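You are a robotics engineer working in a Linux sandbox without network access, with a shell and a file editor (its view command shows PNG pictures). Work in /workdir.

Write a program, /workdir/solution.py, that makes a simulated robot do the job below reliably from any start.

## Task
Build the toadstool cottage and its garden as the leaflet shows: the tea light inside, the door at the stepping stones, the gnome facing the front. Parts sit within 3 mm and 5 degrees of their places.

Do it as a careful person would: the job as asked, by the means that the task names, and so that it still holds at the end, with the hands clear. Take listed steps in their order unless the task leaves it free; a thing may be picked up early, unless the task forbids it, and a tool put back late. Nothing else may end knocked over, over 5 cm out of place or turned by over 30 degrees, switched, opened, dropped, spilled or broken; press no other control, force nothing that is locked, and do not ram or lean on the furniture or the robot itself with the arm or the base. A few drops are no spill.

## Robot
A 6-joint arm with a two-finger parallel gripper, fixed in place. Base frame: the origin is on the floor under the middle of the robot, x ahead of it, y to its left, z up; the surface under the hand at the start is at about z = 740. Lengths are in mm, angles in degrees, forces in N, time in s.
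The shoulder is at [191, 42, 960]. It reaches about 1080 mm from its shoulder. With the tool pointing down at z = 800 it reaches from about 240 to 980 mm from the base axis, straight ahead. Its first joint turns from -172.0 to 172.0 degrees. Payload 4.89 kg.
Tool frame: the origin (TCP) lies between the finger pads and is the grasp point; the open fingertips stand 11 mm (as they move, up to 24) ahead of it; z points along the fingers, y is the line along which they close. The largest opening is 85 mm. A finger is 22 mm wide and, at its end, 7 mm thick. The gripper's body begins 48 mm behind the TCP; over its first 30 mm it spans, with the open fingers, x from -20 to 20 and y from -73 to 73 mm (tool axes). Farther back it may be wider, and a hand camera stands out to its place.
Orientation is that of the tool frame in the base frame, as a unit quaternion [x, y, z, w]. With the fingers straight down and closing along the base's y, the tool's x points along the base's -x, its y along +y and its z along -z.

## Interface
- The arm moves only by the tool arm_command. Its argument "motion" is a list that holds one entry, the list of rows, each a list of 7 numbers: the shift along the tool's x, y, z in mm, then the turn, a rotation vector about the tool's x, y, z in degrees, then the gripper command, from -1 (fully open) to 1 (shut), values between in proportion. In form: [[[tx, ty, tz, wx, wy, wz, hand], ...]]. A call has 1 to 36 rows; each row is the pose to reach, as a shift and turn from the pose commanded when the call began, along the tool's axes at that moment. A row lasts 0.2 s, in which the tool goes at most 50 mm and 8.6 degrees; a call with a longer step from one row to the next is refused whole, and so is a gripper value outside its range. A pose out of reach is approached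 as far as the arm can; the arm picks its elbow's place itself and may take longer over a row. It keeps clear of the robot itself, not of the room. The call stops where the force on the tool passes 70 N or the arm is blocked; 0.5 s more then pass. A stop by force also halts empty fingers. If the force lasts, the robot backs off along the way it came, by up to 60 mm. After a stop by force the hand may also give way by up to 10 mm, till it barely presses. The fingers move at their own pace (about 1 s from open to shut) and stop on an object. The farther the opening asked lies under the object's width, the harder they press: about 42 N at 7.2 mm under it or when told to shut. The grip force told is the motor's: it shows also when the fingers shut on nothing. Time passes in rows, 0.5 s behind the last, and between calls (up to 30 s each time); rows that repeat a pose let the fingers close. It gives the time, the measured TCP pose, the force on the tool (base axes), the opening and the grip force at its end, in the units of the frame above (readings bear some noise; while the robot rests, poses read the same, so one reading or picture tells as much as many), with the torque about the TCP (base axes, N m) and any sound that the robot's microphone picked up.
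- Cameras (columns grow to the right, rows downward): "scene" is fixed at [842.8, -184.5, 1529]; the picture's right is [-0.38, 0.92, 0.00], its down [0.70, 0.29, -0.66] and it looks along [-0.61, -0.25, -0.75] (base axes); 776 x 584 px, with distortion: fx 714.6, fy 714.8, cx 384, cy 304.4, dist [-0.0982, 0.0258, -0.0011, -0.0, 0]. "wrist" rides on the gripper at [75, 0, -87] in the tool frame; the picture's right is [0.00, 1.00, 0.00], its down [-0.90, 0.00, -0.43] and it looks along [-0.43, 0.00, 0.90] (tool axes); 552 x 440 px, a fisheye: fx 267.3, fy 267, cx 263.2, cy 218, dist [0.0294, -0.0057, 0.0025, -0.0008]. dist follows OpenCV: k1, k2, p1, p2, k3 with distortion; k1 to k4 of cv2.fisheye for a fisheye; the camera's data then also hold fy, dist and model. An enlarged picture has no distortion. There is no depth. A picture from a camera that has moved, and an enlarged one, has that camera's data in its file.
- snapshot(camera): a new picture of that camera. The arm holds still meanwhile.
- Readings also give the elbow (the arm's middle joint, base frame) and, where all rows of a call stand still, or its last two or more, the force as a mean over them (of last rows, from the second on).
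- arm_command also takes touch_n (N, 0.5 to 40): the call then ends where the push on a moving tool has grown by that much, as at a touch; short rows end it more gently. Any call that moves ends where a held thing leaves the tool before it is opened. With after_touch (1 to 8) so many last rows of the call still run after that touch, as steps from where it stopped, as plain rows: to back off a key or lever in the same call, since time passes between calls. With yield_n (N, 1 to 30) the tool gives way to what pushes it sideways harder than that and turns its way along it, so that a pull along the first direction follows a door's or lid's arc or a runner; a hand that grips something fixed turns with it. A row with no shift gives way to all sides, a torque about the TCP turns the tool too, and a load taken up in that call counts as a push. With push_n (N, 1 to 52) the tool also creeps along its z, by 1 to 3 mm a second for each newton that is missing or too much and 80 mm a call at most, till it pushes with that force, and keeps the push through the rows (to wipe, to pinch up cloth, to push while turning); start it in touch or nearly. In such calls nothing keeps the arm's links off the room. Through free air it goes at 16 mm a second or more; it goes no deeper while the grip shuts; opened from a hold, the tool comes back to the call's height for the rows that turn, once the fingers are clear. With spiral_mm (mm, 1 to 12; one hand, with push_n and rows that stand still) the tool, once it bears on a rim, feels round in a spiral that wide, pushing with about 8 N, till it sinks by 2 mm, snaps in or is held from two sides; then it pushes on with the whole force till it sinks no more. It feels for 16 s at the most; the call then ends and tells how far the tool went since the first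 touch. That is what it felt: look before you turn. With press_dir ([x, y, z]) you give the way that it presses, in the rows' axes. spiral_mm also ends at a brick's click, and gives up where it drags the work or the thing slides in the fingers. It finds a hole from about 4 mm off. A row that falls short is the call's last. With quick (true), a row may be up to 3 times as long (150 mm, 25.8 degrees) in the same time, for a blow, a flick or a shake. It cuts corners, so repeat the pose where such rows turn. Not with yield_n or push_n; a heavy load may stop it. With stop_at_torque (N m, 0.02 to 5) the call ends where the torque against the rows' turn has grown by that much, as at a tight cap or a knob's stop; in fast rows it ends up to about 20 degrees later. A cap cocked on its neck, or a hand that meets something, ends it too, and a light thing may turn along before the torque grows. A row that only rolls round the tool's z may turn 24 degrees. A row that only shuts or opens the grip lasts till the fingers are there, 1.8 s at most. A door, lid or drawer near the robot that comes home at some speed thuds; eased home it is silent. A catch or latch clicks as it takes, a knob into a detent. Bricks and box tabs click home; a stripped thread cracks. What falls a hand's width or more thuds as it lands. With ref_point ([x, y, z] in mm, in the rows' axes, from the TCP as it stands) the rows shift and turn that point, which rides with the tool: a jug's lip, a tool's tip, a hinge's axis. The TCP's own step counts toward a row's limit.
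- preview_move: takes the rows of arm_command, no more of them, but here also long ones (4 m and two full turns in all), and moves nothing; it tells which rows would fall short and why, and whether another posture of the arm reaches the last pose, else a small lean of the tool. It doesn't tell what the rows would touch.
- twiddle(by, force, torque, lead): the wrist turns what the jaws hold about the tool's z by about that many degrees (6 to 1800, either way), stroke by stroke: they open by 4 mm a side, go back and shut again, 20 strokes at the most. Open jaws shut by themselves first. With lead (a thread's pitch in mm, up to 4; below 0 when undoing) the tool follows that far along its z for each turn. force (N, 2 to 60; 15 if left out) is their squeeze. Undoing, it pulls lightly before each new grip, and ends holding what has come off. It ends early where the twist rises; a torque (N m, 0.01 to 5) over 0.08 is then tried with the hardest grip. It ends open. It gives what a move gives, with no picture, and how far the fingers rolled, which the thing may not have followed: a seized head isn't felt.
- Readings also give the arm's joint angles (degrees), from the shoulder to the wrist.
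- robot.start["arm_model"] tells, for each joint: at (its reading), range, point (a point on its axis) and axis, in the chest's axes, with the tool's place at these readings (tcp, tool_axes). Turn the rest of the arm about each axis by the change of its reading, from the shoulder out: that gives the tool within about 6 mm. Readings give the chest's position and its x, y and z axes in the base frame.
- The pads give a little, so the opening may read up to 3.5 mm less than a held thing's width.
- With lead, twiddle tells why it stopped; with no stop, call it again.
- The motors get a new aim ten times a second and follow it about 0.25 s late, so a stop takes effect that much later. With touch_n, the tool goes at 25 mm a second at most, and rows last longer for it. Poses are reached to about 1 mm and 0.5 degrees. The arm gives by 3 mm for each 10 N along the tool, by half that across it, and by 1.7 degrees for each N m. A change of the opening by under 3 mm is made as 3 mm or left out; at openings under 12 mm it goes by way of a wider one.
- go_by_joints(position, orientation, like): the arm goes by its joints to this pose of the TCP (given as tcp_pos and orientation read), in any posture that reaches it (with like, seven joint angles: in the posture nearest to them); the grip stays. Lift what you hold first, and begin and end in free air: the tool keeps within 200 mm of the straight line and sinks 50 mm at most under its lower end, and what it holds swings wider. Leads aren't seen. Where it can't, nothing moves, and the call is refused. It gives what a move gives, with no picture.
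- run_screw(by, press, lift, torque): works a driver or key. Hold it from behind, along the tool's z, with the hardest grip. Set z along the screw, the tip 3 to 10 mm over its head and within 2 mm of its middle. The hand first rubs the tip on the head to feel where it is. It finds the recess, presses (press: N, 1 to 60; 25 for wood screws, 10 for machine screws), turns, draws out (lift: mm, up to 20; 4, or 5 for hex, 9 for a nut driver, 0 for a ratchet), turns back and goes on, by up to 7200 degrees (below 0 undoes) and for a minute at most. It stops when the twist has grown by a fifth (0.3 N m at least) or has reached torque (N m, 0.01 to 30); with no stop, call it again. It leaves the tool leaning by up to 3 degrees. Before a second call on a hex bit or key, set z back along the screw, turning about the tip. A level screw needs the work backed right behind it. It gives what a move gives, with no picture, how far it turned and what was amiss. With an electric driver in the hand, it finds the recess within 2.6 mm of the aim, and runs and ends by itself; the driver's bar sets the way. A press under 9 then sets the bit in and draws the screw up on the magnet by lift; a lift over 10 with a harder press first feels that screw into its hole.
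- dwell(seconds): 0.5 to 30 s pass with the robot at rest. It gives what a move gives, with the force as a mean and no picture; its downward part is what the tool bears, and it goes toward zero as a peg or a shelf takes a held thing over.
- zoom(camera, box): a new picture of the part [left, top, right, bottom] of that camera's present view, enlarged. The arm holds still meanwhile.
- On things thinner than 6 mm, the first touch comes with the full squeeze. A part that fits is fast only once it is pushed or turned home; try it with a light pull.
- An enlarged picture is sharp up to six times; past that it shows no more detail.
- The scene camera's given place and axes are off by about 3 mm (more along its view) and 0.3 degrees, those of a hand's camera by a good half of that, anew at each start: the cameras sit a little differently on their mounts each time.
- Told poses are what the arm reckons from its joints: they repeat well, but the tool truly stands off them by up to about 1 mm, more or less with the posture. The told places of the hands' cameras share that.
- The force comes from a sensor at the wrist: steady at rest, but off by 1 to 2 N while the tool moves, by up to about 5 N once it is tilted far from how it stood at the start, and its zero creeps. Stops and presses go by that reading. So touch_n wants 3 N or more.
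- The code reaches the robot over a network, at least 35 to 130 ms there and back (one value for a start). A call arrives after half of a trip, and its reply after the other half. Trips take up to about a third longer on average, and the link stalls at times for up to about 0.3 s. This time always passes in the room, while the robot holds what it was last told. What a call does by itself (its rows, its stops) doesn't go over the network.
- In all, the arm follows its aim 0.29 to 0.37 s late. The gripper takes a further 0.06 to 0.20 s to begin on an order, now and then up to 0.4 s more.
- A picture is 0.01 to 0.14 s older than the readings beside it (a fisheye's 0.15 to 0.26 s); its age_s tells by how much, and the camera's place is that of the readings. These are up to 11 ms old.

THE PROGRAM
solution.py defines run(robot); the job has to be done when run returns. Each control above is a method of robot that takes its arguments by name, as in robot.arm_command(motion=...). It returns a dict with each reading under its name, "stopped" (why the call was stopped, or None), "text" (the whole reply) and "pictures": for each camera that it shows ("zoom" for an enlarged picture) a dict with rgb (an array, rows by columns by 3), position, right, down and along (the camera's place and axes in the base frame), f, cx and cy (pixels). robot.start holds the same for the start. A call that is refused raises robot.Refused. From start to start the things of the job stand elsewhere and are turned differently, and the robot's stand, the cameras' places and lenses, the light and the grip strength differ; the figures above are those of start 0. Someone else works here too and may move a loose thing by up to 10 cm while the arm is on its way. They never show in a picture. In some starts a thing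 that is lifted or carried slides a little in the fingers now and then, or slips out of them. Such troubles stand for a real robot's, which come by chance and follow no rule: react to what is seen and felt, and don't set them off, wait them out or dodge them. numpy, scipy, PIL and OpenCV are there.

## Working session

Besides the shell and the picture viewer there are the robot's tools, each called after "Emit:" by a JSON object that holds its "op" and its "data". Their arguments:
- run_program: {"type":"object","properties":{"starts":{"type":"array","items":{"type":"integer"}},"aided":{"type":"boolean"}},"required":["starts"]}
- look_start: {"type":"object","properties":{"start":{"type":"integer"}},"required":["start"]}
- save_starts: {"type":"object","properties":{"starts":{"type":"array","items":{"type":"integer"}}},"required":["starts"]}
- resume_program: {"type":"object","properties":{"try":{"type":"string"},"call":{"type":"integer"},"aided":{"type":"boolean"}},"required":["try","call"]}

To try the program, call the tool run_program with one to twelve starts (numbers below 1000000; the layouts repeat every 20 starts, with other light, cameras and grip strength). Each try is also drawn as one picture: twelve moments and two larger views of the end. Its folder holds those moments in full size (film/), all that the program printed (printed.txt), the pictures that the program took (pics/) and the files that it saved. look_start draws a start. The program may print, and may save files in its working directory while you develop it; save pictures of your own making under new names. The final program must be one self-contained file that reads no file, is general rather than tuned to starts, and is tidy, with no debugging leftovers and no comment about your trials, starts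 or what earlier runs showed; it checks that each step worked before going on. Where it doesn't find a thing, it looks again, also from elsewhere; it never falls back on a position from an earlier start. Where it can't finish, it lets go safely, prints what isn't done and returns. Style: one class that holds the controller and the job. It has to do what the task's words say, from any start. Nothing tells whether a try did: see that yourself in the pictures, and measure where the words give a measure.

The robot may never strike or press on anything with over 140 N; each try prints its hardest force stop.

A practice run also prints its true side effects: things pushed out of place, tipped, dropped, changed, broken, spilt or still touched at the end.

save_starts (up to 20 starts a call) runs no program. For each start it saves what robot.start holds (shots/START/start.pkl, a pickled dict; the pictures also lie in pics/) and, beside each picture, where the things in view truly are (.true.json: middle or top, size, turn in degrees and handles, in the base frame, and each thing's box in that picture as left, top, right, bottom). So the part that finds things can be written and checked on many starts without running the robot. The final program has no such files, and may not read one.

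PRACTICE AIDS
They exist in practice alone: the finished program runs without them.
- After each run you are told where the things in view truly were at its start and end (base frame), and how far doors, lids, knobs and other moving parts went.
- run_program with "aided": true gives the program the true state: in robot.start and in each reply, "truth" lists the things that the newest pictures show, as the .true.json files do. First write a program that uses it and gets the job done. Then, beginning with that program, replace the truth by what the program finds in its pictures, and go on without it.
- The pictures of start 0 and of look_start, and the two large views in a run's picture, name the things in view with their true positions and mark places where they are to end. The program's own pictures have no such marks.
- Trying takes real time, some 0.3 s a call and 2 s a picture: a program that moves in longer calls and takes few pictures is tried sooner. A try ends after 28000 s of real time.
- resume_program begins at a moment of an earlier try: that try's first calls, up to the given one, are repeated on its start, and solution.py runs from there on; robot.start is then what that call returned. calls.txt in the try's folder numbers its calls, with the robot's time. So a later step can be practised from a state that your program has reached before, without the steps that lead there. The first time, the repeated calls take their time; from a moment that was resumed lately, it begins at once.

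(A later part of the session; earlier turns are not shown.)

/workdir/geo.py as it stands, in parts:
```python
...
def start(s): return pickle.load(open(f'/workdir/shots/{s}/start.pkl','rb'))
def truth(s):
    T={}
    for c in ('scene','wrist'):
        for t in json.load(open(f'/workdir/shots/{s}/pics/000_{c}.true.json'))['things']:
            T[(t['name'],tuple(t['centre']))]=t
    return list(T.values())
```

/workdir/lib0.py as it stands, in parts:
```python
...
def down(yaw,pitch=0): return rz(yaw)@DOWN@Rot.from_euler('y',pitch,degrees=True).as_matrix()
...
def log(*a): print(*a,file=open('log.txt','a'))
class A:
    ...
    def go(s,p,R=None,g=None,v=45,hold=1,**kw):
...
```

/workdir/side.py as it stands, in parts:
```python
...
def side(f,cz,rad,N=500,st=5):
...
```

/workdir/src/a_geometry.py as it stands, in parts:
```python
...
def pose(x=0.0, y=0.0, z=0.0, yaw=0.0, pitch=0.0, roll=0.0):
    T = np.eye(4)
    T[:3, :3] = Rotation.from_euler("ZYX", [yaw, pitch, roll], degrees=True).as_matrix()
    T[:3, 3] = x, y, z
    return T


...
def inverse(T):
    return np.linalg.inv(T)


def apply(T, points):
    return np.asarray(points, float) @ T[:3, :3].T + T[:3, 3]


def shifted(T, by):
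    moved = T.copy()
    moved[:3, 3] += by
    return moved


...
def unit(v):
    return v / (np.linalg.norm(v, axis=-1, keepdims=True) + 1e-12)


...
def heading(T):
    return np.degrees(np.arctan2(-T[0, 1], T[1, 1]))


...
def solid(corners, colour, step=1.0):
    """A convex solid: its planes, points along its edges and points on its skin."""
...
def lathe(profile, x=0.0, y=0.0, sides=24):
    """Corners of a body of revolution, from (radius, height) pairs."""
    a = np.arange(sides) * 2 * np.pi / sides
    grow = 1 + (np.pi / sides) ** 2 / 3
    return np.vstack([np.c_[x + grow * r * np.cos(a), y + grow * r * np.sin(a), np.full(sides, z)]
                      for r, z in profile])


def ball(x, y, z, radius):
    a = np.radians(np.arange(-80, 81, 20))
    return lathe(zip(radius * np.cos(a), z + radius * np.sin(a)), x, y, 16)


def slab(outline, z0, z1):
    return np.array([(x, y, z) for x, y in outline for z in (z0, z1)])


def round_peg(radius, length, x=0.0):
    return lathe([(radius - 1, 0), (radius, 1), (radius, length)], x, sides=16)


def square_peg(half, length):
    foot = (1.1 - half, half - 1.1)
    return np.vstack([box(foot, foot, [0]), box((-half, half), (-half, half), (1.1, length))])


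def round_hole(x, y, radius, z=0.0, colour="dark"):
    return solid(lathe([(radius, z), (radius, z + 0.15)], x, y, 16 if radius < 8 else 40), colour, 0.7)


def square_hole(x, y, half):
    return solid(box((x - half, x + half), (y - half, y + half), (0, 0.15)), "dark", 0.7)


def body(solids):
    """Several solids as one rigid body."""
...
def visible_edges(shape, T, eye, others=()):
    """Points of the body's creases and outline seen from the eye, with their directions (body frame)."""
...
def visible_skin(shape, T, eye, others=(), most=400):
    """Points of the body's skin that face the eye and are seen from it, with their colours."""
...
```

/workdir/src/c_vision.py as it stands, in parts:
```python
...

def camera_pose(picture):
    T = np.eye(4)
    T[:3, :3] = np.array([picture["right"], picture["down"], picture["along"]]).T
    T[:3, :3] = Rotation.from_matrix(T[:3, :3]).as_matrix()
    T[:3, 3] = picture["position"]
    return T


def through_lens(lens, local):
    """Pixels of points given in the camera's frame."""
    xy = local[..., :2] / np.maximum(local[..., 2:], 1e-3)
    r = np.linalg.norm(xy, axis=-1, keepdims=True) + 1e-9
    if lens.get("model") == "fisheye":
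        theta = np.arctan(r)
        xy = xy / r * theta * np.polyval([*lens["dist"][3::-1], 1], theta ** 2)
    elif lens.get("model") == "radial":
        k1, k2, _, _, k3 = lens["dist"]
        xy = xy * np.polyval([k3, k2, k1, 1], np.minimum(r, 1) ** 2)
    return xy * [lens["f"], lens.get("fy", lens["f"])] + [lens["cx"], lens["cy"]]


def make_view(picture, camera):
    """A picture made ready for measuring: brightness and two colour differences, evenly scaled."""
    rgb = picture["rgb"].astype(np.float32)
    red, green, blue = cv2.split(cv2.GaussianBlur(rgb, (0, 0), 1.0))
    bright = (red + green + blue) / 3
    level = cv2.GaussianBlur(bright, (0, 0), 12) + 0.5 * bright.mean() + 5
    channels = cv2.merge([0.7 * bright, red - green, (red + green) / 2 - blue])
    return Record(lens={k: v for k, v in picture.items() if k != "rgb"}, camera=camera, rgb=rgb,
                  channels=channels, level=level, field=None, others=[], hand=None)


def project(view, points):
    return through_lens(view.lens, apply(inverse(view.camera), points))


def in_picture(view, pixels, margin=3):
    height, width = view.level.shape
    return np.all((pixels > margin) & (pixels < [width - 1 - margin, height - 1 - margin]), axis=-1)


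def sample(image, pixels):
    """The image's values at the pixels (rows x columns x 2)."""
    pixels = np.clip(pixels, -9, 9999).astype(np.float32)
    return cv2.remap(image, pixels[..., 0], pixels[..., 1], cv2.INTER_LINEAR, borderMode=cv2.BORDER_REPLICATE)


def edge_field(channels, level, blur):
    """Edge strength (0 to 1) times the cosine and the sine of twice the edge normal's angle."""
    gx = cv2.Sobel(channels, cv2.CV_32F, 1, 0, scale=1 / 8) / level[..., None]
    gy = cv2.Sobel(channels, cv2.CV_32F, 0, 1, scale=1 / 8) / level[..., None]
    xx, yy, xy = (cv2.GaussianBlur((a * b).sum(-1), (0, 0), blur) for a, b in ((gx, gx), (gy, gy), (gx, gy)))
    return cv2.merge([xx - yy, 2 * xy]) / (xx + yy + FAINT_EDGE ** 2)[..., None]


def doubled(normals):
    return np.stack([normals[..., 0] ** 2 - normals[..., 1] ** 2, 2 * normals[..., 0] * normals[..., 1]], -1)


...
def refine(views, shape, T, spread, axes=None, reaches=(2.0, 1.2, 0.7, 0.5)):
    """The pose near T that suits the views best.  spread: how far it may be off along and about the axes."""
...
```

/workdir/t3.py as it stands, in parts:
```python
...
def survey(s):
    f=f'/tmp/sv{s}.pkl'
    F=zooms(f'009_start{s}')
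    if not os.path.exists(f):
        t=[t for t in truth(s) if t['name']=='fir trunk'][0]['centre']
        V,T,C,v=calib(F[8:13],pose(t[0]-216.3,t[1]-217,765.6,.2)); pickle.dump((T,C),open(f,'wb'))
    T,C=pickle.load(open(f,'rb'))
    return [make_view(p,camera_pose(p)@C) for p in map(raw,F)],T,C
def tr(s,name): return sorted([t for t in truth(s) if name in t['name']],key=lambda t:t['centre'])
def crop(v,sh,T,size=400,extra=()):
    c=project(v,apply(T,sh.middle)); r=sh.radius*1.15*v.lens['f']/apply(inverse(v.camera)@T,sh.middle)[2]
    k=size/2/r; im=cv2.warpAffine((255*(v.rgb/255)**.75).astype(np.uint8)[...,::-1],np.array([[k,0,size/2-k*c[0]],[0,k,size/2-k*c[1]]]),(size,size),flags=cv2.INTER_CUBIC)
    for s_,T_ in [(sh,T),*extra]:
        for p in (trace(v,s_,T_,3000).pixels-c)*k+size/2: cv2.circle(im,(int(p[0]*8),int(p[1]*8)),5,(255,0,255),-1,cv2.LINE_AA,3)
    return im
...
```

View /workdir/pics/a.png

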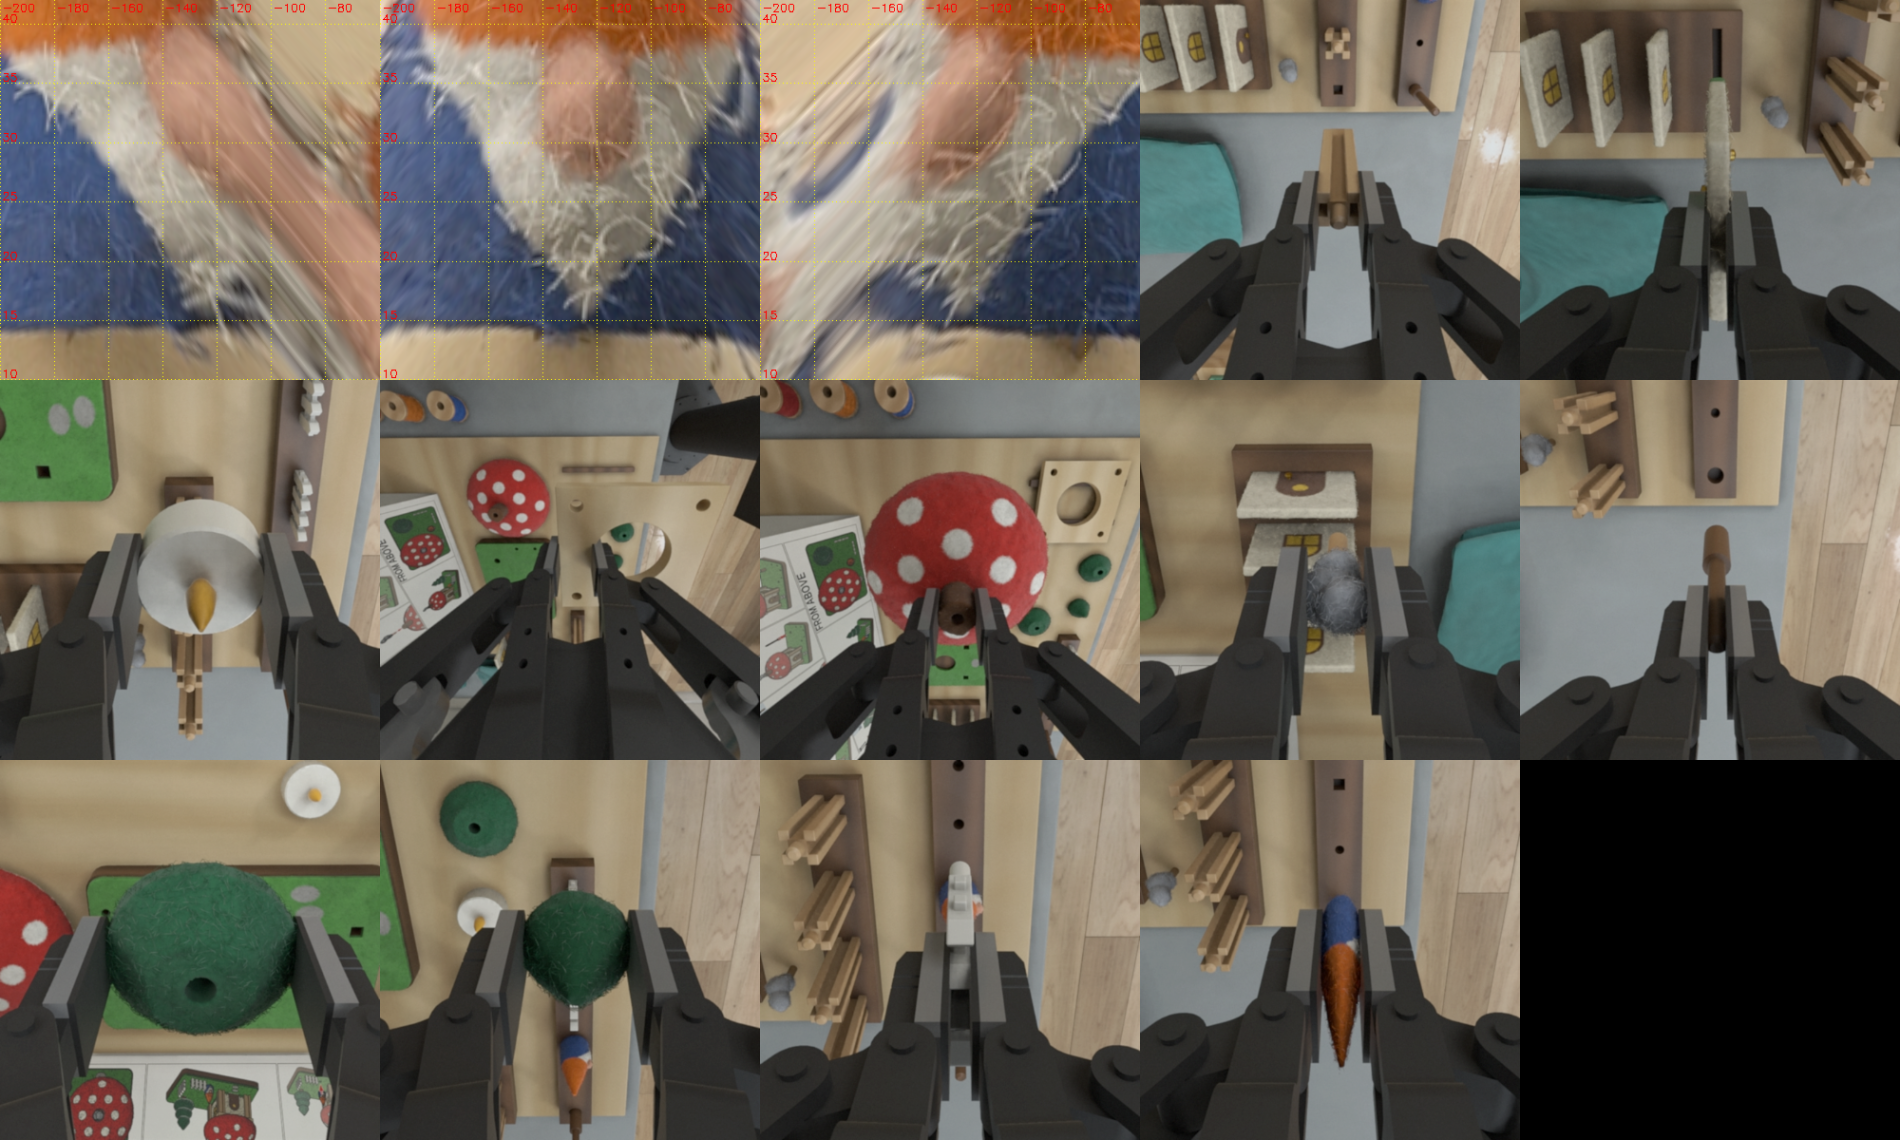

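```bash
cd /workdir
cat > src/b_kit.py <<'EOF'


# -------------------------------------------------------------------------------------------- the kit
# A piece's frame has its origin under its middle and z up; the gnome and the door face along y.

PEG = 12.0
PLATE_THICKNESS = 19.0
BOARD_THICKNESS = 6.7
POST_HOLES = [(38, -38), (-38, -38), (38, 38), (-38, 38)]
FENCE_HOLES = [(-153, 20), (-153, 56), (-134, 72), (-98, 72)]
TRUNK_HOLE = (-124, -24)
GNOME_HOLE = (-76, 50)


def plate_holes():
    return [round_hole(0, 0, 19.4), round_hole(*TRUNK_HOLE, 6.35), square_hole(*GNOME_HOLE, 4),
            *(square_hole(x, y, 5) for x, y in POST_HOLES), *(round_hole(x, y, 3.4) for x, y in FENCE_HOLES)]


def plate_solids():
    """The base plate, about the middle of the tea light's recess at the level of the lawn."""
    corners = [(x, y, 0) for x in (-153.5, 49.5) for y in (-49.5, 73.8)]
    outline = np.vstack([lathe([(11.5, 0)], x, y)[:, :2] for x, y, _ in corners])
    oval = lathe([(1, 0)])[:, :2] * (10.5, 7.3)
    return [solid(slab(outline, -PLATE_THICKNESS, -0.6), "rack", 2.5), solid(slab(outline, -0.6, 0), "lawn", 2.5),
            *(solid(slab(oval + at, 0, 0.15), "grey") for at in ((0, 55), (-5, 72))), *plate_holes()]


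def post_solids():
    rails = [box((3.45 * x, 8.9 * x), (3.45 * y, 8.9 * y), (PEG, 79)) for x in (-1, 1) for y in (-1, 1)]
    return [solid(square_peg(4.6, PEG), "wood"), *(solid(rail, "wood", 1.2) for rail in rails),
            solid(box((-4.6, 4.6), (-4.6, 4.6), (PEG, 79)), "wood", 1.2),
            solid(lathe([(3.4, 79), (3.4, 86), (2.4, 87)], sides=16), "wood", 0.7)]


def tea_light_solids():
    return [solid(lathe([(17.5, 0), (18.2, 0.7), (18.2, 16.5), (17.5, 17.2)], sides=32), "white"),
            solid(lathe([(2, 18), (3.9, 23), (3, 28), (0.6, 34)], sides=12), "yellow")]


def arch(half, foot, top, proud, colour):
    a = np.radians(np.arange(0, 181, 15))
    outline = [(-half, foot), (half, foot), *zip(half * np.cos(a), top - half + half * np.sin(a))]
    return solid([(x, y, z) for x, z in outline for y in (-proud, proud)], colour)


def wall_solids(door):
    sheet = solid(box((-33, 33), (-3, 3), (0, 64)), "cream", 1.2)
    if door:
        return [sheet, arch(15, 0.5, 47, 3.15, "bark"), arch(4.7, 30, 39.5, 3.3, "yellow")]
    return [sheet, arch(12, 25, 54, 3.15, "bark"), arch(10, 27, 52, 3.3, "yellow")]


def frame_solids():
    """Sectors round the middle hole, with the peg holes marked on both faces."""
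    a = np.radians(np.arange(0, 361, 15))
    ring = np.c_[np.cos(a), np.sin(a)]
    rim = 50 * ring / np.abs(ring).max(1, keepdims=True)
    sectors = [solid(slab([*(26.95 * ring[k:k + 2]), *rim[k:k + 2]], 0, 10), "board", 1.2) for k in range(24)]
    for s in sectors:
        s.edges = s.edges[(np.abs(s.edges[:, :2]).max(1) > 49.9) & (np.abs(s.edges[:, 5]) < 0.5)
                          | (np.hypot(*s.edges[:, :2].T) < 27.0) & (np.abs(s.edges[:, 5]) < 0.5)]
    return sectors + [round_hole(x, y, 3.8, z) for x, y in POST_HOLES for z in (-0.15, 10)]


def dome_height(r):
    return 9 + 45 * np.sqrt(1 - (r / 70.2) ** 2)


def roof_solids():
    radii = 70.2 * np.sin(np.radians(np.arange(9, 90.1, 9)).clip(0, 1.5707))
    solids = [solid(lathe([(69, 6), *zip(radii, dome_height(radii))], sides=48), "red", 2),
              solid(lathe([(25, 0), (26, 1), (26, 6)], sides=32), "wood", 2),
              solid(lathe([(11, 52), (11, 74)]), "bark"), round_hole(0, 0, 3.4, 74)]
    for k in range(12):
        r, radial = (33, 7.8) if k % 2 == 0 else (57, 6.6)
        spot = np.vstack([lathe([(s, 0)], sides=16)[:, :2] for s in (0.5, 1)]) * (radial, 8.4) + (r, 0)
        skin = np.c_[spot, dome_height(np.hypot(*spot.T)) + 0.3]
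        solids.append(solid(apply(pose(yaw=30 * k), np.vstack([skin, [0.9 * r, 0, dome_height(r) - 5]])), "white"))
    return solids


def puff_solids():
    balls = [(0, 18, 6.2), (-1.8, 25.5, 8.7), (2.5, 35, 7.2)]
    return [solid(round_peg(2.9, 13), "wood", 0.6), *(solid(ball(x, 0, z, r), "grey", 0.7) for x, z, r in balls)]


def trunk_solids():
    return [solid(round_peg(5.9, 32), "bark", 0.8),
            solid(lathe([(3.4, 32), (3.4, 82), (2.4, 83)], sides=16), "bark", 0.8)]


def tier_solids(radius, top_radius, height):
    profile = [(radius - 2.5, 0), (radius, 3.5), (radius, 7), (top_radius, height)]
    cone = solid(lathe(profile, sides=32), "fir")
    ends = (-0.15, height) if top_radius > 4 else (-0.15,)
    return [cone, *(round_hole(0, 0, 3.75, z) for z in ends)]


def fence_solids():
    picket = [(-3.55, PEG), (3.55, PEG), (-3.55, 37), (3.55, 37), (-0.5, 42), (0.5, 42)]
    pickets = [[(at + x, y, z) for x, z in picket for y in (-3, 3)] for at in (-18, -6, 6, 18)]
    rails = [box((-24.1, 24.1), (-1.5, 1.5), (z - 2, z + 2)) for z in (20, 31)]
    return [solid(corners, "white", 0.8) for corners in (*pickets, *rails, *(round_peg(3, PEG, x) for x in (-18, 18)))]


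def gnome_solids():
    beard = [(12.7 * np.sin(a), 12.7 * np.cos(a), z) for z in np.linspace(16.5, 36.5, 6)
             for a in np.linspace(-1, 1, 9) * (z - 16.3) / 20.5]
    return [solid(square_peg(3.5, PEG), "wood", 0.7),
            solid(lathe([(11.3, PEG), (12.2, 13.5), (12.2, 28), (11.3, 36.6)]), "blue", 0.7),
            solid(lathe([(11.3, 36.6), (0.9, 62.5)]), "orange", 0.7),
            solid([*beard, (0, 0, 26)], "cream", 0.5), solid(ball(0, 11.8, 33.5, 3.7), "pink", 0.4)]


def rack(name, xs, ys, height, slots):
    """A rack for pieces as they come; its slots say which kinds fit them and where such a piece stands."""
    return Record(name=name, shape=body([solid(box(xs, ys, (0, height)), "rack", 2)]), slots=slots, height=height)


def racks():
    strip = [("fence", -111), ("fence", -33), ("gnome", 33.3), ("puff", 80), ("trunk", 125)]
    rails = body([solid(box((x - 4, x + 4), (-58, 58), (0, 9)), "rack", 1.5) for x in (-24, 24)])
    return [rack("post rack", (-93, 93), (-17.8, 17.8), 15, [("post", pose(x, 0, 3)) for x in (-75, -25, 25, 75)]),
            rack("wall rack", (-45, 45), (-75, 75), 13, [("wall", pose(0, y, 3)) for y in (57, 19, -19, -57)]),
            rack("strip", (-143, 143), (-16, 16), 15, [(kind, pose(x, 0, 3)) for kind, x in strip])]
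EOF
cat > t8.py <<'EOF'
from t3 import *
import re
src=open('src/b_kit.py').read()
shapes=dict(plate=plate_solids(),post=post_solids(),tea=tea_light_solids(),door=wall_solids(1),window=wall_solids(0),frame=frame_solids(),roof=roof_solids(),puff=puff_solids(),trunk=trunk_solids(),large=tier_solids(27.3,11,22),mid=tier_solids(22.3,9,20),top=tier_solids(16.2,2,28),fence=fence_solids(),gnome=gnome_solids())
shapes={k:body(v) for k,v in shapes.items()}
def scene(s,T):
    t=tr(s,'trunk')[0]['centre']; off=T[:2,3]+[217.2,218.9]-np.array(t[:2]); R=racks()
    k=lambda x,y,z:pose(T[0,3]+x,T[1,3]+y,z)
    L=[('plate',shapes['plate'],T),('r1',R[0].shape,k(142.2,140.6,746.6)),('r2',R[1].shape,k(172.8,-4.5,746.6)),('r3',R[2].shape,k(92.2,218.3,746.6))]
    L+=[('post',shapes['post'],k(67.2+50*i,140.4,749.6)) for i in range(4)]+[('door',shapes['door'],k(172.8,52.6,749.6))]+[('window',shapes['window'],k(172.8,52.6-38*i,749.6)) for i in (1,2,3)]
    L+=[('fence',shapes['fence'],k(x,218.3,749.6)) for x in(59,-19)]+[('trunk',shapes['trunk'],k(217.2,218.7,749.6))]
    for n,key in(('tea','tea'),('frame','frame'),('roof','roof'),('puff','puff'),('large','large'),('middle','mid'),('top fir','top')):
        for t in tr(s,n)[:1]:
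            if t['tilt']<5: L.append((key,shapes[key],pose(*(np.array(t['centre'][:2])+off),t['foot_top_z'][0]-.3,t['yaw']+180)))
    if s in (2,): L.append(('gnome',shapes['gnome'],k(125.5,218.5,749.6)))
    return L
if __name__=='__main__':
    print({k:(len(v.edges),len(v.skin),len(v.cloud)) for k,v in shapes.items()})
    acc={}
    for s in S:
        V,T,C=survey(s); L=scene(s,T); B=[(b,t) for _,b,t in L]
        col={}
        for v in V[:8]:
            for n,b,t in L:
                if not in_picture(v,project(v,apply(t,b.middle)),-60): continue
                P,c=visible_skin(b,t,v.camera[:3,3],B); px=project(v,apply(t,P)); ok=in_picture(v,px,5)&(px[:,1]<480)
                if ok.sum()<5: continue
                rgb=np.log(sample(v.rgb,px[ok][:,None])[:,0]+4); f=np.c_[rgb[:,0]-rgb[:,1],rgb[:,2]-rgb[:,1],rgb.mean(1)]
                for cc in set(c[ok]): col.setdefault((str(cc),n),[]).append(f[c[ok]==cc])
        col={k:np.vstack(v) for k,v in col.items()}
        ref=np.median(col['lawn','plate'],0); bo=np.median(col['board','frame'],0); print(s,'lawn',ref,'board',bo,'white',np.median(col['white','roof'],0))
        for k,f in col.items(): acc.setdefault(k,[]).append((f-ref,f-bo))
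    for k in sorted(acc):
        o=''
        for j in (0,1):
            f=np.vstack([a[j] for a in acc[k]]); m=np.median(f,0); o+=f' {m} {1.48*np.median(abs(f-m),0)} |'
        print(k,len(f),o)
EOF
time python t8.py
```

```text
{'plate': (2796, 8059, 6180), 'post': (1768, 1772, 1334), 'tea': (1276, 1063, 972), 'door': (993, 2699, 2095), 'window': (1007, 2564, 2026), 'frame': (1472, 6528, 4618), 'roof': (9872, 4977, 6969), 'puff': (3040, 1243, 653), 'trunk': (1888, 993, 740), 'large': (1632, 1663, 1411), 'mid': (1440, 1186, 1018), 'top': (1408, 749, 775), 'fence': (2040, 2028, 1362), 'gnome': (5188, 3375, 1274)}
0 lawn [-0.55 -0.65  4.35] board [ 0.1  -0.24  5.  ] white [-0.01 -0.    5.11]
2 lawn [-0.55 -0.69  4.44] board [ 0.1  -0.26  5.08] white [-0.02 -0.03  5.2 ]
3 lawn [-0.5  -0.71  4.52] board [ 0.15 -0.27  5.18] white [ 0.03 -0.05  5.27]
5 lawn [-0.49 -0.72  4.49] board [ 0.15 -0.31  5.16] white [ 0.04 -0.07  5.35]
8 lawn [-0.44 -0.78  4.25] board [ 0.21 -0.34  4.95] white [ 0.1  -0.1   5.08]
10 lawn [-0.5  -0.68  4.4 ] board [ 0.14 -0.26  5.13] white [ 0.03 -0.03  5.25]
11 lawn [-0.52 -0.72  4.52] board [ 0.12 -0.3   5.24] white [ 0.01 -0.06  5.34]
12 lawn [-0.51 -0.71  4.37] board [ 0.14 -0.28  5.05] white [ 0.02 -0.05  5.12]
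14 lawn [-0.51 -0.71  4.47] board [ 0.13 -0.27  5.2 ] white [ 0.02 -0.05  5.31]
15 lawn [-0.54 -0.68  4.5 ] board [ 0.11 -0.26  5.19] white [-0.01 -0.03  5.31]
17 lawn [-0.49 -0.69  4.53] board [ 0.15 -0.26  5.16] white [ 0.04 -0.04  5.26]
19 lawn [-0.53 -0.7   4.35] board [ 0.13 -0.26  5.  ] white [ 0.01 -0.03  5.19]
('bark', 'door') 49  [0.6  0.56 0.52] [0.02 0.02 0.15] | [-0.05  0.13 -0.14] [0.02 0.02 0.15] |
('bark', 'roof') 383  [ 0.87  0.42 -0.3 ] [0.04 0.09 0.09] | [ 0.22 -0.01 -0.98] [0.04 0.09 0.08] |
('bark', 'trunk') 439  [ 0.76  0.49 -0.13] [0.04 0.05 0.16] | [ 0.11  0.06 -0.81] [0.04 0.05 0.15] |
('bark', 'window') 535  [ 0.71  0.36 -0.26] [0.07 0.21 0.29] | [ 0.06 -0.07 -0.93] [0.06 0.2  0.29] |
('blue', 'gnome') 24  [ 0.33  1.09 -0.01] [0.07 0.06 0.12] | [-0.32  0.67 -0.65] [0.07 0.06 0.12] |
('board', 'frame') 6638  [0.65 0.43 0.68] [0.02 0.04 0.07] | [0. 0. 0.] [0.02 0.04 0.06] |
('cream', 'door') 1552  [0.55 0.57 0.74] [0.02 0.03 0.23] | [-0.1   0.14  0.07] [0.02 0.03 0.22] |
('cream', 'gnome') 19  [0.62 0.62 0.81] [0.14 0.07 0.18] | [-0.03  0.19  0.17] [0.14 0.07 0.18] |
('cream', 'window') 8049  [0.56 0.57 0.55] [0.01 0.02 0.27] | [-0.09  0.14 -0.13] [0.01 0.02 0.28] |
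('dark', 'frame') 476  [ 0.72  0.31 -0.39] [0.04 0.08 0.58] | [ 0.08 -0.12 -1.08] [0.04 0.08 0.6 ] |
('dark', 'large') 279  [ 0.01  0.41 -1.35] [0.14 0.09 0.63] | [-0.64 -0.02 -2.03] [0.14 0.09 0.65] |
('dark', 'mid') 310  [ 0.08  0.39 -1.88] [0.17 0.13 1.07] | [-0.57 -0.04 -2.54] [0.17 0.13 1.07] |
('dark', 'plate') 2169  [ 0.74  0.43 -0.4 ] [0.07 0.1  0.32] | [ 0.1  -0.01 -1.08] [0.07 0.1  0.33] |
('dark', 'roof') 46  [ 0.83  0.48 -1.12] [0.06 0.07 0.55] | [ 0.19  0.05 -1.78] [0.06 0.07 0.55] |
('fir', 'large') 9824  [-0.07  0.37 -0.33] [0.11 0.04 0.2 ] | [-0.71 -0.06 -1.01] [0.11 0.04 0.2 ] |
('fir', 'mid') 7083  [-0.05  0.37 -0.34] [0.11 0.04 0.22] | [-0.7  -0.06 -1.01] [0.11 0.04 0.21] |
('fir', 'top') 6538  [ 0.01  0.38 -0.36] [0.11 0.06 0.34] | [-0.63 -0.05 -1.04] [0.11 0.06 0.34] |
('grey', 'plate') 314  [0.51 0.65 0.46] [0.01 0.02 0.06] | [-0.13  0.22 -0.22] [0.01 0.01 0.07] |
('grey', 'puff') 3120  [0.5  0.72 0.37] [0.02 0.02 0.24] | [-0.14  0.29 -0.31] [0.02 0.02 0.24] |
('lawn', 'plate') 2621  [0. 0. 0.] [0.03 0.04 0.06] | [-0.65 -0.43 -0.68] [0.03 0.04 0.06] |
('orange', 'gnome') 171  [1.2  0.01 0.12] [0.04 0.09 0.23] | [ 0.55 -0.41 -0.52] [0.04 0.09 0.23] |
('pink', 'gnome') 28  [0.78 0.55 0.68] [0.05 0.04 0.12] | [0.13 0.12 0.04] [0.05 0.04 0.12] |
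('rack', 'plate') 396  [ 0.79  0.33 -0.39] [0.05 0.04 0.15] | [ 0.15 -0.1  -1.08] [0.04 0.04 0.14] |
('rack', 'r1') 4596  [ 0.77  0.47 -0.26] [0.04 0.07 0.25] | [ 0.13  0.04 -0.93] [0.04 0.07 0.24] |
('rack', 'r2') 3711  [ 0.77  0.44 -0.42] [0.04 0.06 0.27] | [ 0.12  0.01 -1.1 ] [0.04 0.06 0.27] |
('rack', 'r3') 4340  [ 0.74  0.52 -0.04] [0.03 0.05 0.17] | [ 0.09  0.09 -0.73] [0.03 0.04 0.17] |
('red', 'roof') 3471  [ 1.64  0.61 -0.16] [0.14 0.03 0.16] | [ 0.99  0.18 -0.84] [0.14 0.03 0.16] |
('white', 'fence') 4968  [0.52 0.66 0.85] [0.01 0.01 0.15] | [-0.12  0.23  0.17] [0.01 0.01 0.15] |
('white', 'roof') 2327  [0.53 0.65 0.81] [0.02 0.01 0.17] | [-0.11  0.23  0.12] [0.02 0.01 0.17] |
('white', 'tea') 8945  [0.53 0.65 0.94] [0.01 0.02 0.11] | [-0.12  0.23  0.27] [0.01 0.01 0.1 ] |
('wood', 'post') 13291  [0.75 0.35 0.17] [0.04 0.05 0.4 ] | [ 0.11 -0.08 -0.51] [0.04 0.05 0.4 ] |
('wood', 'puff') 206  [ 0.74  0.35 -0.25] [0.05 0.13 0.24] | [ 0.09 -0.07 -0.93] [0.05 0.13 0.24] |
('yellow', 'tea') 532  [ 0.79 -0.05  0.45] [0.03 0.21 0.13] | [ 0.14 -0.48 -0.22] [0.03 0.21 0.13] |
('yellow', 'window') 1277  [ 0.72 -0.06 -0.07] [0.02 0.18 0.24] | [ 0.07 -0.49 -0.75] [0.02 0.18 0.23] |
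real	0m12.332s
user	0m13.997s
sys	0m0.287s
```

```bash
cd /workdir && python - <<'EOF'
s=open('src/b_kit.py').read()
s=s[:s.index('def rack(name')]
s+='''def kind(name, solids, turns, pinches, rolls=(), squeeze=None):
    """A sort of piece.

    turns: how many turns about its axis look alike (0 for a round piece).
    pinches: where it may be gripped, as (x, z, width, bite, directions of closing): the middle of the
        grip, the piece's width there and how far the fingertips should reach past that middle.
    rolls: the turns about its axis with which it may lie on its side.
    squeeze: for a soft piece, how far under its width the fingers may close.
    """
    return Record(name=name, shape=body(solids), turns=turns, pinches=pinches, rolls=rolls, squeeze=squeeze)


def kinds():
    anyway, square, flat = range(0, 360, 15), range(0, 360, 90), (0, 180)
    return {k.name: k for k in (
        kind("post", post_solids(), 4, [(0, 70, 18, 8, square)], (0,)),
        kind("tea light", tea_light_solids(), 0, [(0, 11, 36.4, 5.5, anyway)], (0,)),
        kind("window wall", wall_solids(False), 2, [(0, 56, 6, 8, flat)], (90,)),
        kind("door wall", wall_solids(True), 2, [(0, 56, 6, 8, flat)], (90,)),
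        kind("ceiling frame", frame_solids(), 4, [(38.4, 5, 23, 8, (90, 270))]),
        kind("roof", roof_solids(), 6, [(0, 65, 22, 8, anyway)]),
        kind("smoke puff", puff_solids(), 1, [(-1.8, 25.5, 17, 5, anyway)], square, 6),
        kind("fir trunk", trunk_solids(), 0, [(0, 72, 6.8, 10, anyway)], (0,)),
        kind("large fir tier", tier_solids(27.3, 11, 22), 0, [(0, 5.5, 54, 3.5, anyway)], (0,)),
        kind("middle fir tier", tier_solids(22.3, 9, 20), 0, [(0, 5.5, 44, 3.5, anyway)], (0,)),
        kind("top fir tier", tier_solids(16.2, 2, 28), 0, [(0, 5.5, 32, 3.5, anyway)], (0,)),
        kind("fence", fence_solids(), 2, [(0, 30, 6, 8, flat)], (90,)),
        kind("gnome", gnome_solids(), 1, [(0, 23, 24, 7, anyway)], range(0, 360, 45), 4))}


def rack(name, xs, ys, height, slots):
    """A rack that pieces come in, with the poses in which they stand there."""
    return Record(name=name, shape=body([solid(box(xs, ys, (0, height)), "rack", 2)]), turns=2, slots=slots, top=height)


def racks():
    strip = [("fence", -111), ("fence", -33), ("gnome", 33.3), ("smoke puff", 80), ("fir trunk", 125)]
    walls = [(name, pose(0, y, 3)) for y in (57, 19, -19, -57) for name in ("window wall", "door wall")]
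    return [rack("strip", (-143, 143), (-16, 16), 15, [(name, pose(x, 0, 3)) for name, x in strip]),
            rack("wall rack", (-45, 45), (-75, 75), 13, walls),
            rack("post rack", (-93, 93), (-17.8, 17.8), 15, [("post", pose(x, 0, 3)) for x in (-75, -25, 25, 75)])]
'''
open('src/b_kit.py','w').write(s)
s=open('src/c_vision.py').read()
s=s.replace('''vision

def camera_pose''','''vision

FAINT_EDGE = 0.008

# Log of red / green, of blue / green and of the brightness against the lawn's, then how much each varies.
COLOURS = {
    "lawn": (-0.52, -0.65, 0.0, 0.09, 0.12, 0.6), "fir": (-0.55, -0.28, -0.4, 0.2, 0.1, 0.7),
    "red": (1.08, -0.05, -0.2, 0.3, 0.12, 0.7), "white": (0.005, 0.0, 0.8, 0.045, 0.06, 0.5),
    "cream": (0.04, -0.085, 0.55, 0.045, 0.06, 0.7), "grey": (-0.02, 0.05, 0.3, 0.05, 0.07, 0.6),
    "board": (0.13, -0.225, 0.6, 0.06, 0.09, 0.6), "wood": (0.23, -0.305, 0.1, 0.07, 0.1, 0.8),
    "bark": (0.28, -0.2, -0.3, 0.12, 0.15, 0.6), "rack": (0.245, -0.19, -0.3, 0.09, 0.13, 0.5),
    "blue": (-0.19, 0.43, -0.1, 0.18, 0.2, 0.7), "orange": (0.68, -0.65, 0.1, 0.17, 0.22, 0.7),
    "pink": (0.26, -0.1, 0.5, 0.1, 0.1, 0.7), "yellow": (0.22, -0.71, 0.15, 0.1, 0.28, 0.7),
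    "dark": (0.0, -0.2, -1.0, 0.7, 0.4, 1.0)}


def camera_pose''')
s=s.replace('''def make_view(picture, camera):''','''def make_view(picture, camera, cast=(0, 0, 4.4)):''')
s=s.replace('''    return Record(lens={k: v for k, v in picture.items() if k != "rgb"}, camera=camera, rgb=rgb,
                  channels=channels, level=level, field=None, others=[], hand=None)
''','''    red, green, blue = np.log(red + 4), np.log(green + 4), np.log(blue + 4)
    tint = cv2.merge([red - green, blue - green, (red + green + blue) / 3]) - np.float32(cast)
    return Record(lens={k: v for k, v in picture.items() if k != "rgb"}, camera=camera, rgb=rgb,
                  channels=channels, level=level, tint=tint, maps={}, others=[])
''')
a=s.index('def edge_field'); b=s.index('def doubled')
s=s[:a]+'''def likeness(view, colour):
    """A map of how much each pixel is of that colour (0 to 1)."""
    if colour not in view.maps:
        middle, spread = np.float32(COLOURS[colour]).reshape(2, 3)
        view.maps[colour] = np.exp(-0.5 * np.square((view.tint - middle) / spread).sum(-1))
    return view.maps[colour]


def edge_field(view, blur):
    """A map of edge strength (0 to 1) times the cosine and the sine of twice the edge normal's angle."""
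    blur = 2 ** (round(2 * np.log2(max(blur, 1))) / 2)
    if blur not in view.maps:
        gx = cv2.Sobel(view.channels, cv2.CV_32F, 1, 0, scale=1 / 8) / view.level[..., None]
        gy = cv2.Sobel(view.channels, cv2.CV_32F, 0, 1, scale=1 / 8) / view.level[..., None]
        xx, yy, xy = (cv2.GaussianBlur((a * b).sum(-1), (0, 0), blur) for a, b in ((gx, gx), (gy, gy), (gx, gy)))
        view.maps[blur] = cv2.merge([xx - yy, 2 * xy]) / (xx + yy + FAINT_EDGE ** 2)[..., None]
    return view.maps[blur]


'''+s[b:]
s+='''

def thinned(rows, most):
    return np.linspace(0, len(rows) - 1, min(most, len(rows))).round().astype(int)


def template(shape, T, eye, others=(), most=60):
    """What the eye sees of the placed body: edge points, their directions, skin points and their colours."""
    E = visible_edges(shape, T, eye, others)
    E = E[thinned(E, most)]
    skin, colours = visible_skin(shape, T, eye, others, 3 * most)
    keep = thinned(skin, most)
    return Record(points=apply(T, E[:, :3]), directions=E[:, 3:] @ T[:3, :3].T,
                  skin=apply(T, skin[keep]), colours=colours[keep])


def slide(view, model, shifts, slack):
    """How well a template suits a view at each shift: sums for edges and colours, and the points counted."""
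    sums = np.zeros((4, len(shifts)))
    if len(model.points) < 4 or len(model.skin) < 4:
        return sums
    back = inverse(view.camera)
    moves = (shifts @ back[:3, :3].T).astype(np.float32)
    middle = apply(back, model.skin.mean(0)) + moves
    seen = np.flatnonzero(in_picture(view, through_lens(view.lens, middle), -80) & (middle[:, 2] > 20))
    if not len(seen):
        return sums
    moves, points = moves[seen, None], apply(back, model.points)
    pixels = through_lens(view.lens, points.astype(np.float32) + moves)
    ends = through_lens(view.lens, (points + model.directions @ back[:3, :3].T).astype(np.float32) + moves)
    field = sample(edge_field(view, slack * view.lens["f"] / np.median(middle[seen, 2])), pixels)
    inside = in_picture(view, pixels) / len(points)
    sums[:2, seen] = -(np.sum(field * doubled(unit(ends - pixels)), -1) * inside).sum(1), inside.sum(1)
    for colour in set(model.colours):
        pixels = through_lens(view.lens, apply(back, model.skin[model.colours == colour]).astype(np.float32) + moves)
        inside = in_picture(view, pixels) / len(model.skin)
        sums[2:, seen] += (sample(likeness(view, colour), pixels) * inside).sum(1), inside.sum(1)
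    return sums


def merit(sums):
    """One figure (0 to 1) from the sums that slide gives."""
    return np.sqrt(np.maximum(sums[0], 0) / np.maximum(sums[1], 0.7) * sums[2] / np.maximum(sums[3], 0.7))


def grid(reach, step):
    marks = np.arange(-round(reach / step), round(reach / step) + 1) * step
    return np.array([(x, y, 0) for x in marks for y in marks], float)


def best_near(views, shape, poses, shifts, slack, most=60):
    """The best of these poses and shifts, and its merit."""
    best = (0.0, poses[0])
    for T in poses:
        merits = merit(sum(slide(view, template(shape, T, view.camera[:3, 3], view.others, most), shifts, slack)
                           for view in views))
        if merits.max() > best[0]:
            best = (merits.max(), shifted(T, shifts[merits.argmax()]))
    return best


def rating(views, shape, T):
    return best_near(views, shape, [T], np.zeros((1, 3)), 0.35, 200)[0]


def showing(views, shape, T):
    """The views that the body's place falls into."""
    corners = apply(T, shape.cloud[thinned(shape.cloud, 40)])
    return [view for view in views if in_picture(view, project(view, corners)).mean() > 0.3]


def sweep(views, shape, poses, spots, count):
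    """Likely poses of a body: each of the poses is tried, as seen from above, at every spot (x, y, 0)."""
    merits = np.zeros((len(poses), len(spots)))
    alive = np.arange(len(spots))
    for k, T in enumerate(poses):
        model = template(shape, T, T[:3, 3] + (0, 0, 900), most=40)
        sums = sum(slide(view, model, spots[alive], 2.0) for view in views)
        merits[k, alive] = merit(sums)
        if k == 0:
            alive = np.flatnonzero(sums[2] / np.maximum(sums[3], 0.7) > 0.04)
    found = []
    while len(found) < count and merits.max() > 0.1:
        k, spot = np.unravel_index(merits.argmax(), merits.shape)
        found.append(shifted(poses[k], spots[spot]))
        merits[:, np.linalg.norm(spots - spots[spot], axis=1) < 0.4 * shape.radius] = 0
    return found


def turned_about(T, point, yaw):
    pivot = pose(*point)
    return pivot @ pose(yaw=yaw) @ inverse(pivot) @ T
'''
open('src/c_vision.py','w').write(s)
s=open('src/c_vision.py').read()
s=s.replace('''    xy = local[..., :2] / np.maximum(local[..., 2:], 1e-3)
    r = np.linalg.norm(xy, axis=-1, keepdims=True) + 1e-9
    if lens.get("model") == "fisheye":
        theta''','''    xy = local[..., :2] / np.maximum(local[..., 2:], 1e-3)
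    if lens.get("model") == "fisheye":
        r = np.linalg.norm(xy, axis=-1, keepdims=True) + 1e-9
        theta''').replace('''np.minimum(r, 1) ** 2)''','''np.minimum(np.square(xy).sum(-1, keepdims=True), 1))''')
open('src/c_vision.py','w').write(s)
EOF
cat > t9.py <<'EOF'
from t3 import *
import time
K=kinds(); PL=body(plate_solids())
def cast_views(s):
    V,T,C=survey(s); t=[]
    for v in V[8:]:
        P,c=visible_skin(PL,T,v.camera[:3,3]); px=project(v,apply(T,P[c=='lawn'])); t.append(sample(v.tint,px[in_picture(v,px)][:,None])[:,0])
    cast=np.median(np.vstack(t),0)-COLOURS['lawn'][:3]
    for v in V: v.tint=v.tint-cast.astype(np.float32)
    return V[:8],T
def find(V,k,z,spots,count=4):
    step=np.degrees(8/k.shape.radius)
    yaws=np.arange(0,360/k.turns,360/k.turns/np.ceil(360/k.turns/step)) if k.turns else [0]
    out=[]
    for T in sweep(V,k.shape,[pose(0,0,z,y) for y in yaws],spots,count):
        W=showing(V,k.shape,T)
        if not W: continue
        m,T=best_near(W,k.shape,[T@pose(yaw=d*step) for d in ((-.5,0,.5) if k.turns else [0])],grid(7.5,1.5),1.)
        T=refine(W,k.shape,T,[3,3,0,0,0,5*bool(k.turns)],reaches=(3,1.5,1))
        out.append((rating(W,k.shape,T),T))
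    return sorted(out,key=lambda a:-a[0])
if __name__=='__main__':
  for s in map(int,sys.argv[1:]):
    V,T=cast_views(s); spots=np.array([(x,y,0) for x in np.arange(-400,400,4.) for y in np.arange(-110,360,4.)])+[*T[:2,3],0]
    print('start',s)
    for k in [*racks(),*[K[n] for n in ('ceiling frame','roof','tea light','large fir tier','middle fir tier','top fir tier','smoke puff','gnome')]]:
        t0=time.time(); o=find(V,k,746.6+9*(k.name=='ceiling frame'),spots)
        print(f'  {k.name:16s} {time.time()-t0:4.1f}s',' | '.join(f'{m:.2f} {U[0,3]:.0f},{U[1,3]:.0f},{heading(U):.0f}' for m,U in o),'  T',[t['centre'][:2] for t in truth(s) if k.name.split()[0] in t['name']][:1])
EOF
time python t9.py 0 12
```

```text
start 0
  strip            45.6s 0.77 415,-345,0 | 0.63 480,-345,0 | 0.57 354,-345,0 | 0.51 544,-344,0   T []
  wall rack        26.9s 0.58 496,-568,0 | 0.46 522,-538,90 | 0.44 466,-538,90 | 0.40 471,-447,90   T [[495.0, -550.0]]
  post rack        29.1s 0.75 444,-346,0 | 0.71 398,-347,0 | 0.70 475,-346,0 | 0.68 365,-347,0   T [[539.0, -424.0]]
  ceiling frame    12.8s 0.91 45,-389,0 | 0.43 239,-414,87 | 0.43 323,-417,88 | 0.41 154,-411,74   T [[44.0, -391.0]]
  roof              6.3s 0.83 53,-564,0 | 0.30 21,-564,57 | 0.28 35,-594,57 | 0.26 37,-532,54   T [[52.0, -566.0]]
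  tea light         1.2s 0.85 332,-429,-0 | 0.85 332,-429,-0 | 0.61 331,-433,-0 | 0.20 -72,-279,-0   T [[331.0, -431.0]]
  large fir tier    1.2s 0.84 240,-411,-0 | 0.83 240,-412,-0 | 0.58 159,-411,-0 | 0.46 156,-407,-0   T [[239.0, -413.0]]
  middle fir tier   1.1s 0.83 158,-412,-0 | 0.54 247,-409,-0 | 0.48 239,-410,-0 | 0.47 242,-409,-0   T [[157.0, -413.0]]
  top fir tier      1.0s 0.80 158,-322,-0 | 0.57 152,-415,-0 | 0.56 152,-414,-0 | 0.53 160,-404,-0   T [[157.0, -324.0]]
  smoke puff        4.8s 0.72 501,-390,53 | 0.54 194,-261,78 | 0.45 17,-570,87 | 0.35 -50,-281,-32   T [[500.0, -391.0]]
  gnome             2.2s 0.68 434,-377,46 | 0.60 432,-377,93 | 0.22 -52,-643,107 | 0.20 -50,-644,-102   T []
start 12
  strip            42.3s 0.67 464,-445,0 | 0.52 535,-445,0 | 0.43 396,-446,0 | 0.42 593,-445,0   T []
  wall rack        24.6s 0.58 545,-668,0 | 0.45 575,-638,90 | 0.44 514,-638,90 | 0.42 527,-548,92   T [[545.0, -650.0]]
  post rack        25.8s 0.65 499,-447,0 | 0.60 463,-447,0 | 0.60 414,-447,0 | 0.59 528,-447,0   T [[589.0, -524.0]]
  ceiling frame    11.6s 0.90 94,-489,0 | 0.44 289,-512,80 | 0.37 257,-426,49 | 0.32 118,-448,1   T [[94.0, -491.0]]
  roof              6.1s 0.83 101,-665,0 | 0.28 83,-692,58 | 0.27 67,-664,58 | 0.27 85,-634,58   T [[102.0, -666.0]]
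  tea light         1.1s 0.84 382,-497,-0 | 0.84 382,-497,-0 | 0.83 382,-497,-0 | 0.17 516,-779,-0   T [[383.0, -498.0]]
  large fir tier    1.1s 0.86 289,-512,-0 | 0.85 289,-512,-0 | 0.83 289,-512,-0 | 0.62 257,-421,-0   T [[289.0, -513.0]]
  middle fir tier   1.0s 0.89 257,-421,-0 | 0.53 286,-521,-0 | 0.53 288,-508,-0 | 0.51 288,-510,-0   T [[257.0, -422.0]]
  top fir tier      0.9s 0.78 468,-623,-0 | 0.64 252,-417,-0 | 0.64 252,-417,-0 | 0.61 256,-415,-0   T [[468.0, -624.0]]
  smoke puff        4.7s 0.55 631,-415,128 | 0.51 65,-669,79 | 0.49 105,-379,-13 | 0.33 99,-610,48   T [[632.0, -416.0]]
  gnome             2.3s 0.61 496,-445,-164 | 0.59 498,-446,-46 | 0.23 -2,-744,93 | 0.20 -0,-745,-94   T []
real	4m16.952s
user	4m28.371s
sys	0m5.489s
```

```bash
cd /workdir && python - <<'EOF'
s=open('src/c_vision.py').read()
a=s.index('def sweep('); b=s.index('def turned_about')
s=s[:a]+'''def chart(views, points, margin):
    """A top view of the ground round the points; its layers, one for each height and cue, are made on demand."""
    low, high = np.min(points, 0)[:2] - margin, np.max(points, 0)[:2] + margin
    ground = np.stack(np.meshgrid(*(np.arange(a, b, CELL) for a, b in zip(low, high))), -1)
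    return Record(views=views, ground=ground, pixels={}, layers={})


def layer(area, cue, height):
    """A colour's likeness or the edge field at that height, as the mean over the chart's views."""
    height = 6 * round(height / 6)
    if height not in area.pixels:
        points = np.dstack([area.ground, np.full(area.ground.shape[:2], height)])
        area.pixels[height] = [project(view, points).astype(np.float32) for view in area.views]
    if (cue, height) not in area.layers:
        total, count = 0, 0
        for view, pixels in zip(area.views, area.pixels[height]):
            inside = in_picture(view, pixels)
            if not inside.any():
                continue
            if cue == "edges":
                ahead = np.gradient(pixels, axis=1)
                blur = 0.7 * np.median(np.linalg.norm(ahead[inside], axis=-1))
                field = sample(edge_field(view, blur), pixels)
                values = -field.view(np.complex64)[..., 0] * np.conj(unit(ahead).view(np.complex64)[..., 0]) ** 2
            else:
                values = sample(likeness(view, cue), pixels)
            total, count = total + values * inside, count + inside.astype(np.float32)
        area.layers[cue, height] = total / np.maximum(count, 1) + np.zeros(area.ground.shape[:2], np.float32)
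    return area.layers[cue, height]


def sweep(area, shape, rests, yaws):
    """Yields likely poses, the likeliest first: each resting pose is tried at every yaw all over the chart."""
    size = np.array(area.ground.shape[:2])

    def summed(terms):
        total = np.zeros(size, np.float32)
        for values, point, factor in terms:
            by = np.clip((point[1::-1] / CELL).round().astype(int), -size, size)
            source, target = (tuple(slice(max(0, d), n + min(0, d)) for d, n in zip(way, size)) for way in (by, -by))
            total[target] += np.real(values[source] * factor)
        return np.maximum(total, 0) / max(len(terms), 1)

    poses, best, which = [], np.zeros(size), np.zeros(size, int)
    for rest in rests:
        model = template(shape, rest, rest[:3, 3] + (0, 0, 900), most=50)
        for yaw in yaws:
            turn = pose(yaw=yaw)
            ways = np.exp(2j * np.angle(apply(turn, model.directions) @ [1, 1j, 0])).astype(np.complex64)
            edges = summed([(layer(area, "edges", p[2]), p, way) for p, way in zip(apply(turn, model.points), ways)])
            colours = summed([(layer(area, c, p[2]), p, 1) for p, c in zip(apply(turn, model.skin), model.colours)])
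            merits = np.sqrt(edges * colours)
            which[merits > best] = len(poses)
            best = np.maximum(best, merits)
            poses.append(turn @ rest)
    while best.max() > 0.12:
        cell = np.unravel_index(best.argmax(), best.shape)
        yield shifted(poses[which[cell]], (*area.ground[cell], 0))
        best[np.linalg.norm(area.ground - area.ground[cell], axis=-1) < 0.5 * shape.radius] = 0


'''+s[b:]
s=s.replace('FAINT_EDGE = 0.008\n','FAINT_EDGE = 0.008\nCELL = 2.5\n')
open('src/c_vision.py','w').write(s)
EOF
cat > t10.py <<'EOF'
from t9 import *
from geo import start
st=start(0); m=st['arm_model']; print([(j['at'],j['range']) for j in (m['joints'] if 'joints' in m else m)] if 1 else m)
p=st['pictures']['scene']; v=make_view(p,camera_pose(p)); print(v.lens.keys(), st['pictures']['wrist'].keys())
def ray(px):
    u=cv2.undistortPoints(np.array([[px]],float),np.array([[p['f'],0,p['cx']],[0,p['fy'],p['cy']],[0,0,1]]),np.array(p['dist']))[0,0]
    return v.camera[:3,:3]@[*u,1]
o=v.camera[:3,3]
for px in ((289,207),(143,398)):
    r=ray(px); print(o+r*(746.6-o[2])/r[2])
for px in ((182,45),):
    r=ray(px)
    for z in (990,1000,1010,1020): print(o+r*(z-o[2])/r[2])
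ims=[cv2.imread(f'shots/{s}/pics/000_scene.png') for s in (3,8,11,19)]
cv2.imwrite('pics/a.png',np.vstack([np.hstack(ims[:2]),np.hstack(ims[2:])]))
EOF
python t10.py
cat lib0.py > solution.py; cat >> solution.py <<'EOF'
def run(robot):
    a=A(robot); a.go([314,-450,950])
    seen=set()
    for z in (775,860,950):
      for yaw in (0,-90,-180):
        log('z',z,'yaw',yaw)
        for y in (-240,-280,-320,-360,-400,-440):
            line=''
            for x in (-100,-40,20,80,140,200,260):
                R=down(yaw); d=a.R.T@(np.array([x,y,z])-a.p); w=Rot.from_matrix(a.R.T@down(yaw/2)).as_rotvec(degrees=True)
                w2=Rot.from_matrix(a.R.T@R).as_rotvec(degrees=True); d1=a.R.T@(np.array([x,-500,z])-a.p)
                t=robot.preview_move(motion=[[[*(d1/2),*w,-1],[*d1,*w2,-1],[*d,*w2,-1]]])['text']
                ok='every row is in reach' in t; line+=' .'[ok] if ok else 'X'
                if len(seen)<4 and t[:60] not in seen: seen.add(t[:60]); log(t)
            log(y,line)
    for p in ([316,-450,950],[316,-450.6,950],[316.3,-450.6,950],[316.3,-450.3,950],[316,-450,950],[400,-550,900]):
        a.go(p,hold=0)
    for k in range(4):
        e=np.array([400,-550,900])-a.last['tcp_pos']; a.go(a.p+e,hold=0); log(a.last['tcp_pos'],a.last['orientation'])
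    a.go(a.p,hold=3); log(a.last['tcp_pos'],a.last['text'])
EOF
```

```text
Traceback (most recent call last):
  File "/workdir/t10.py", line 3, in <module>
    st=start(0); m=st['arm_model']; print([(j['at'],j['range']) for j in (m['joints'] if 'joints' in m else m)] if 1 else m)
                                            ~^^^^^^
TypeError: string indices must be integers, not 'str'
```

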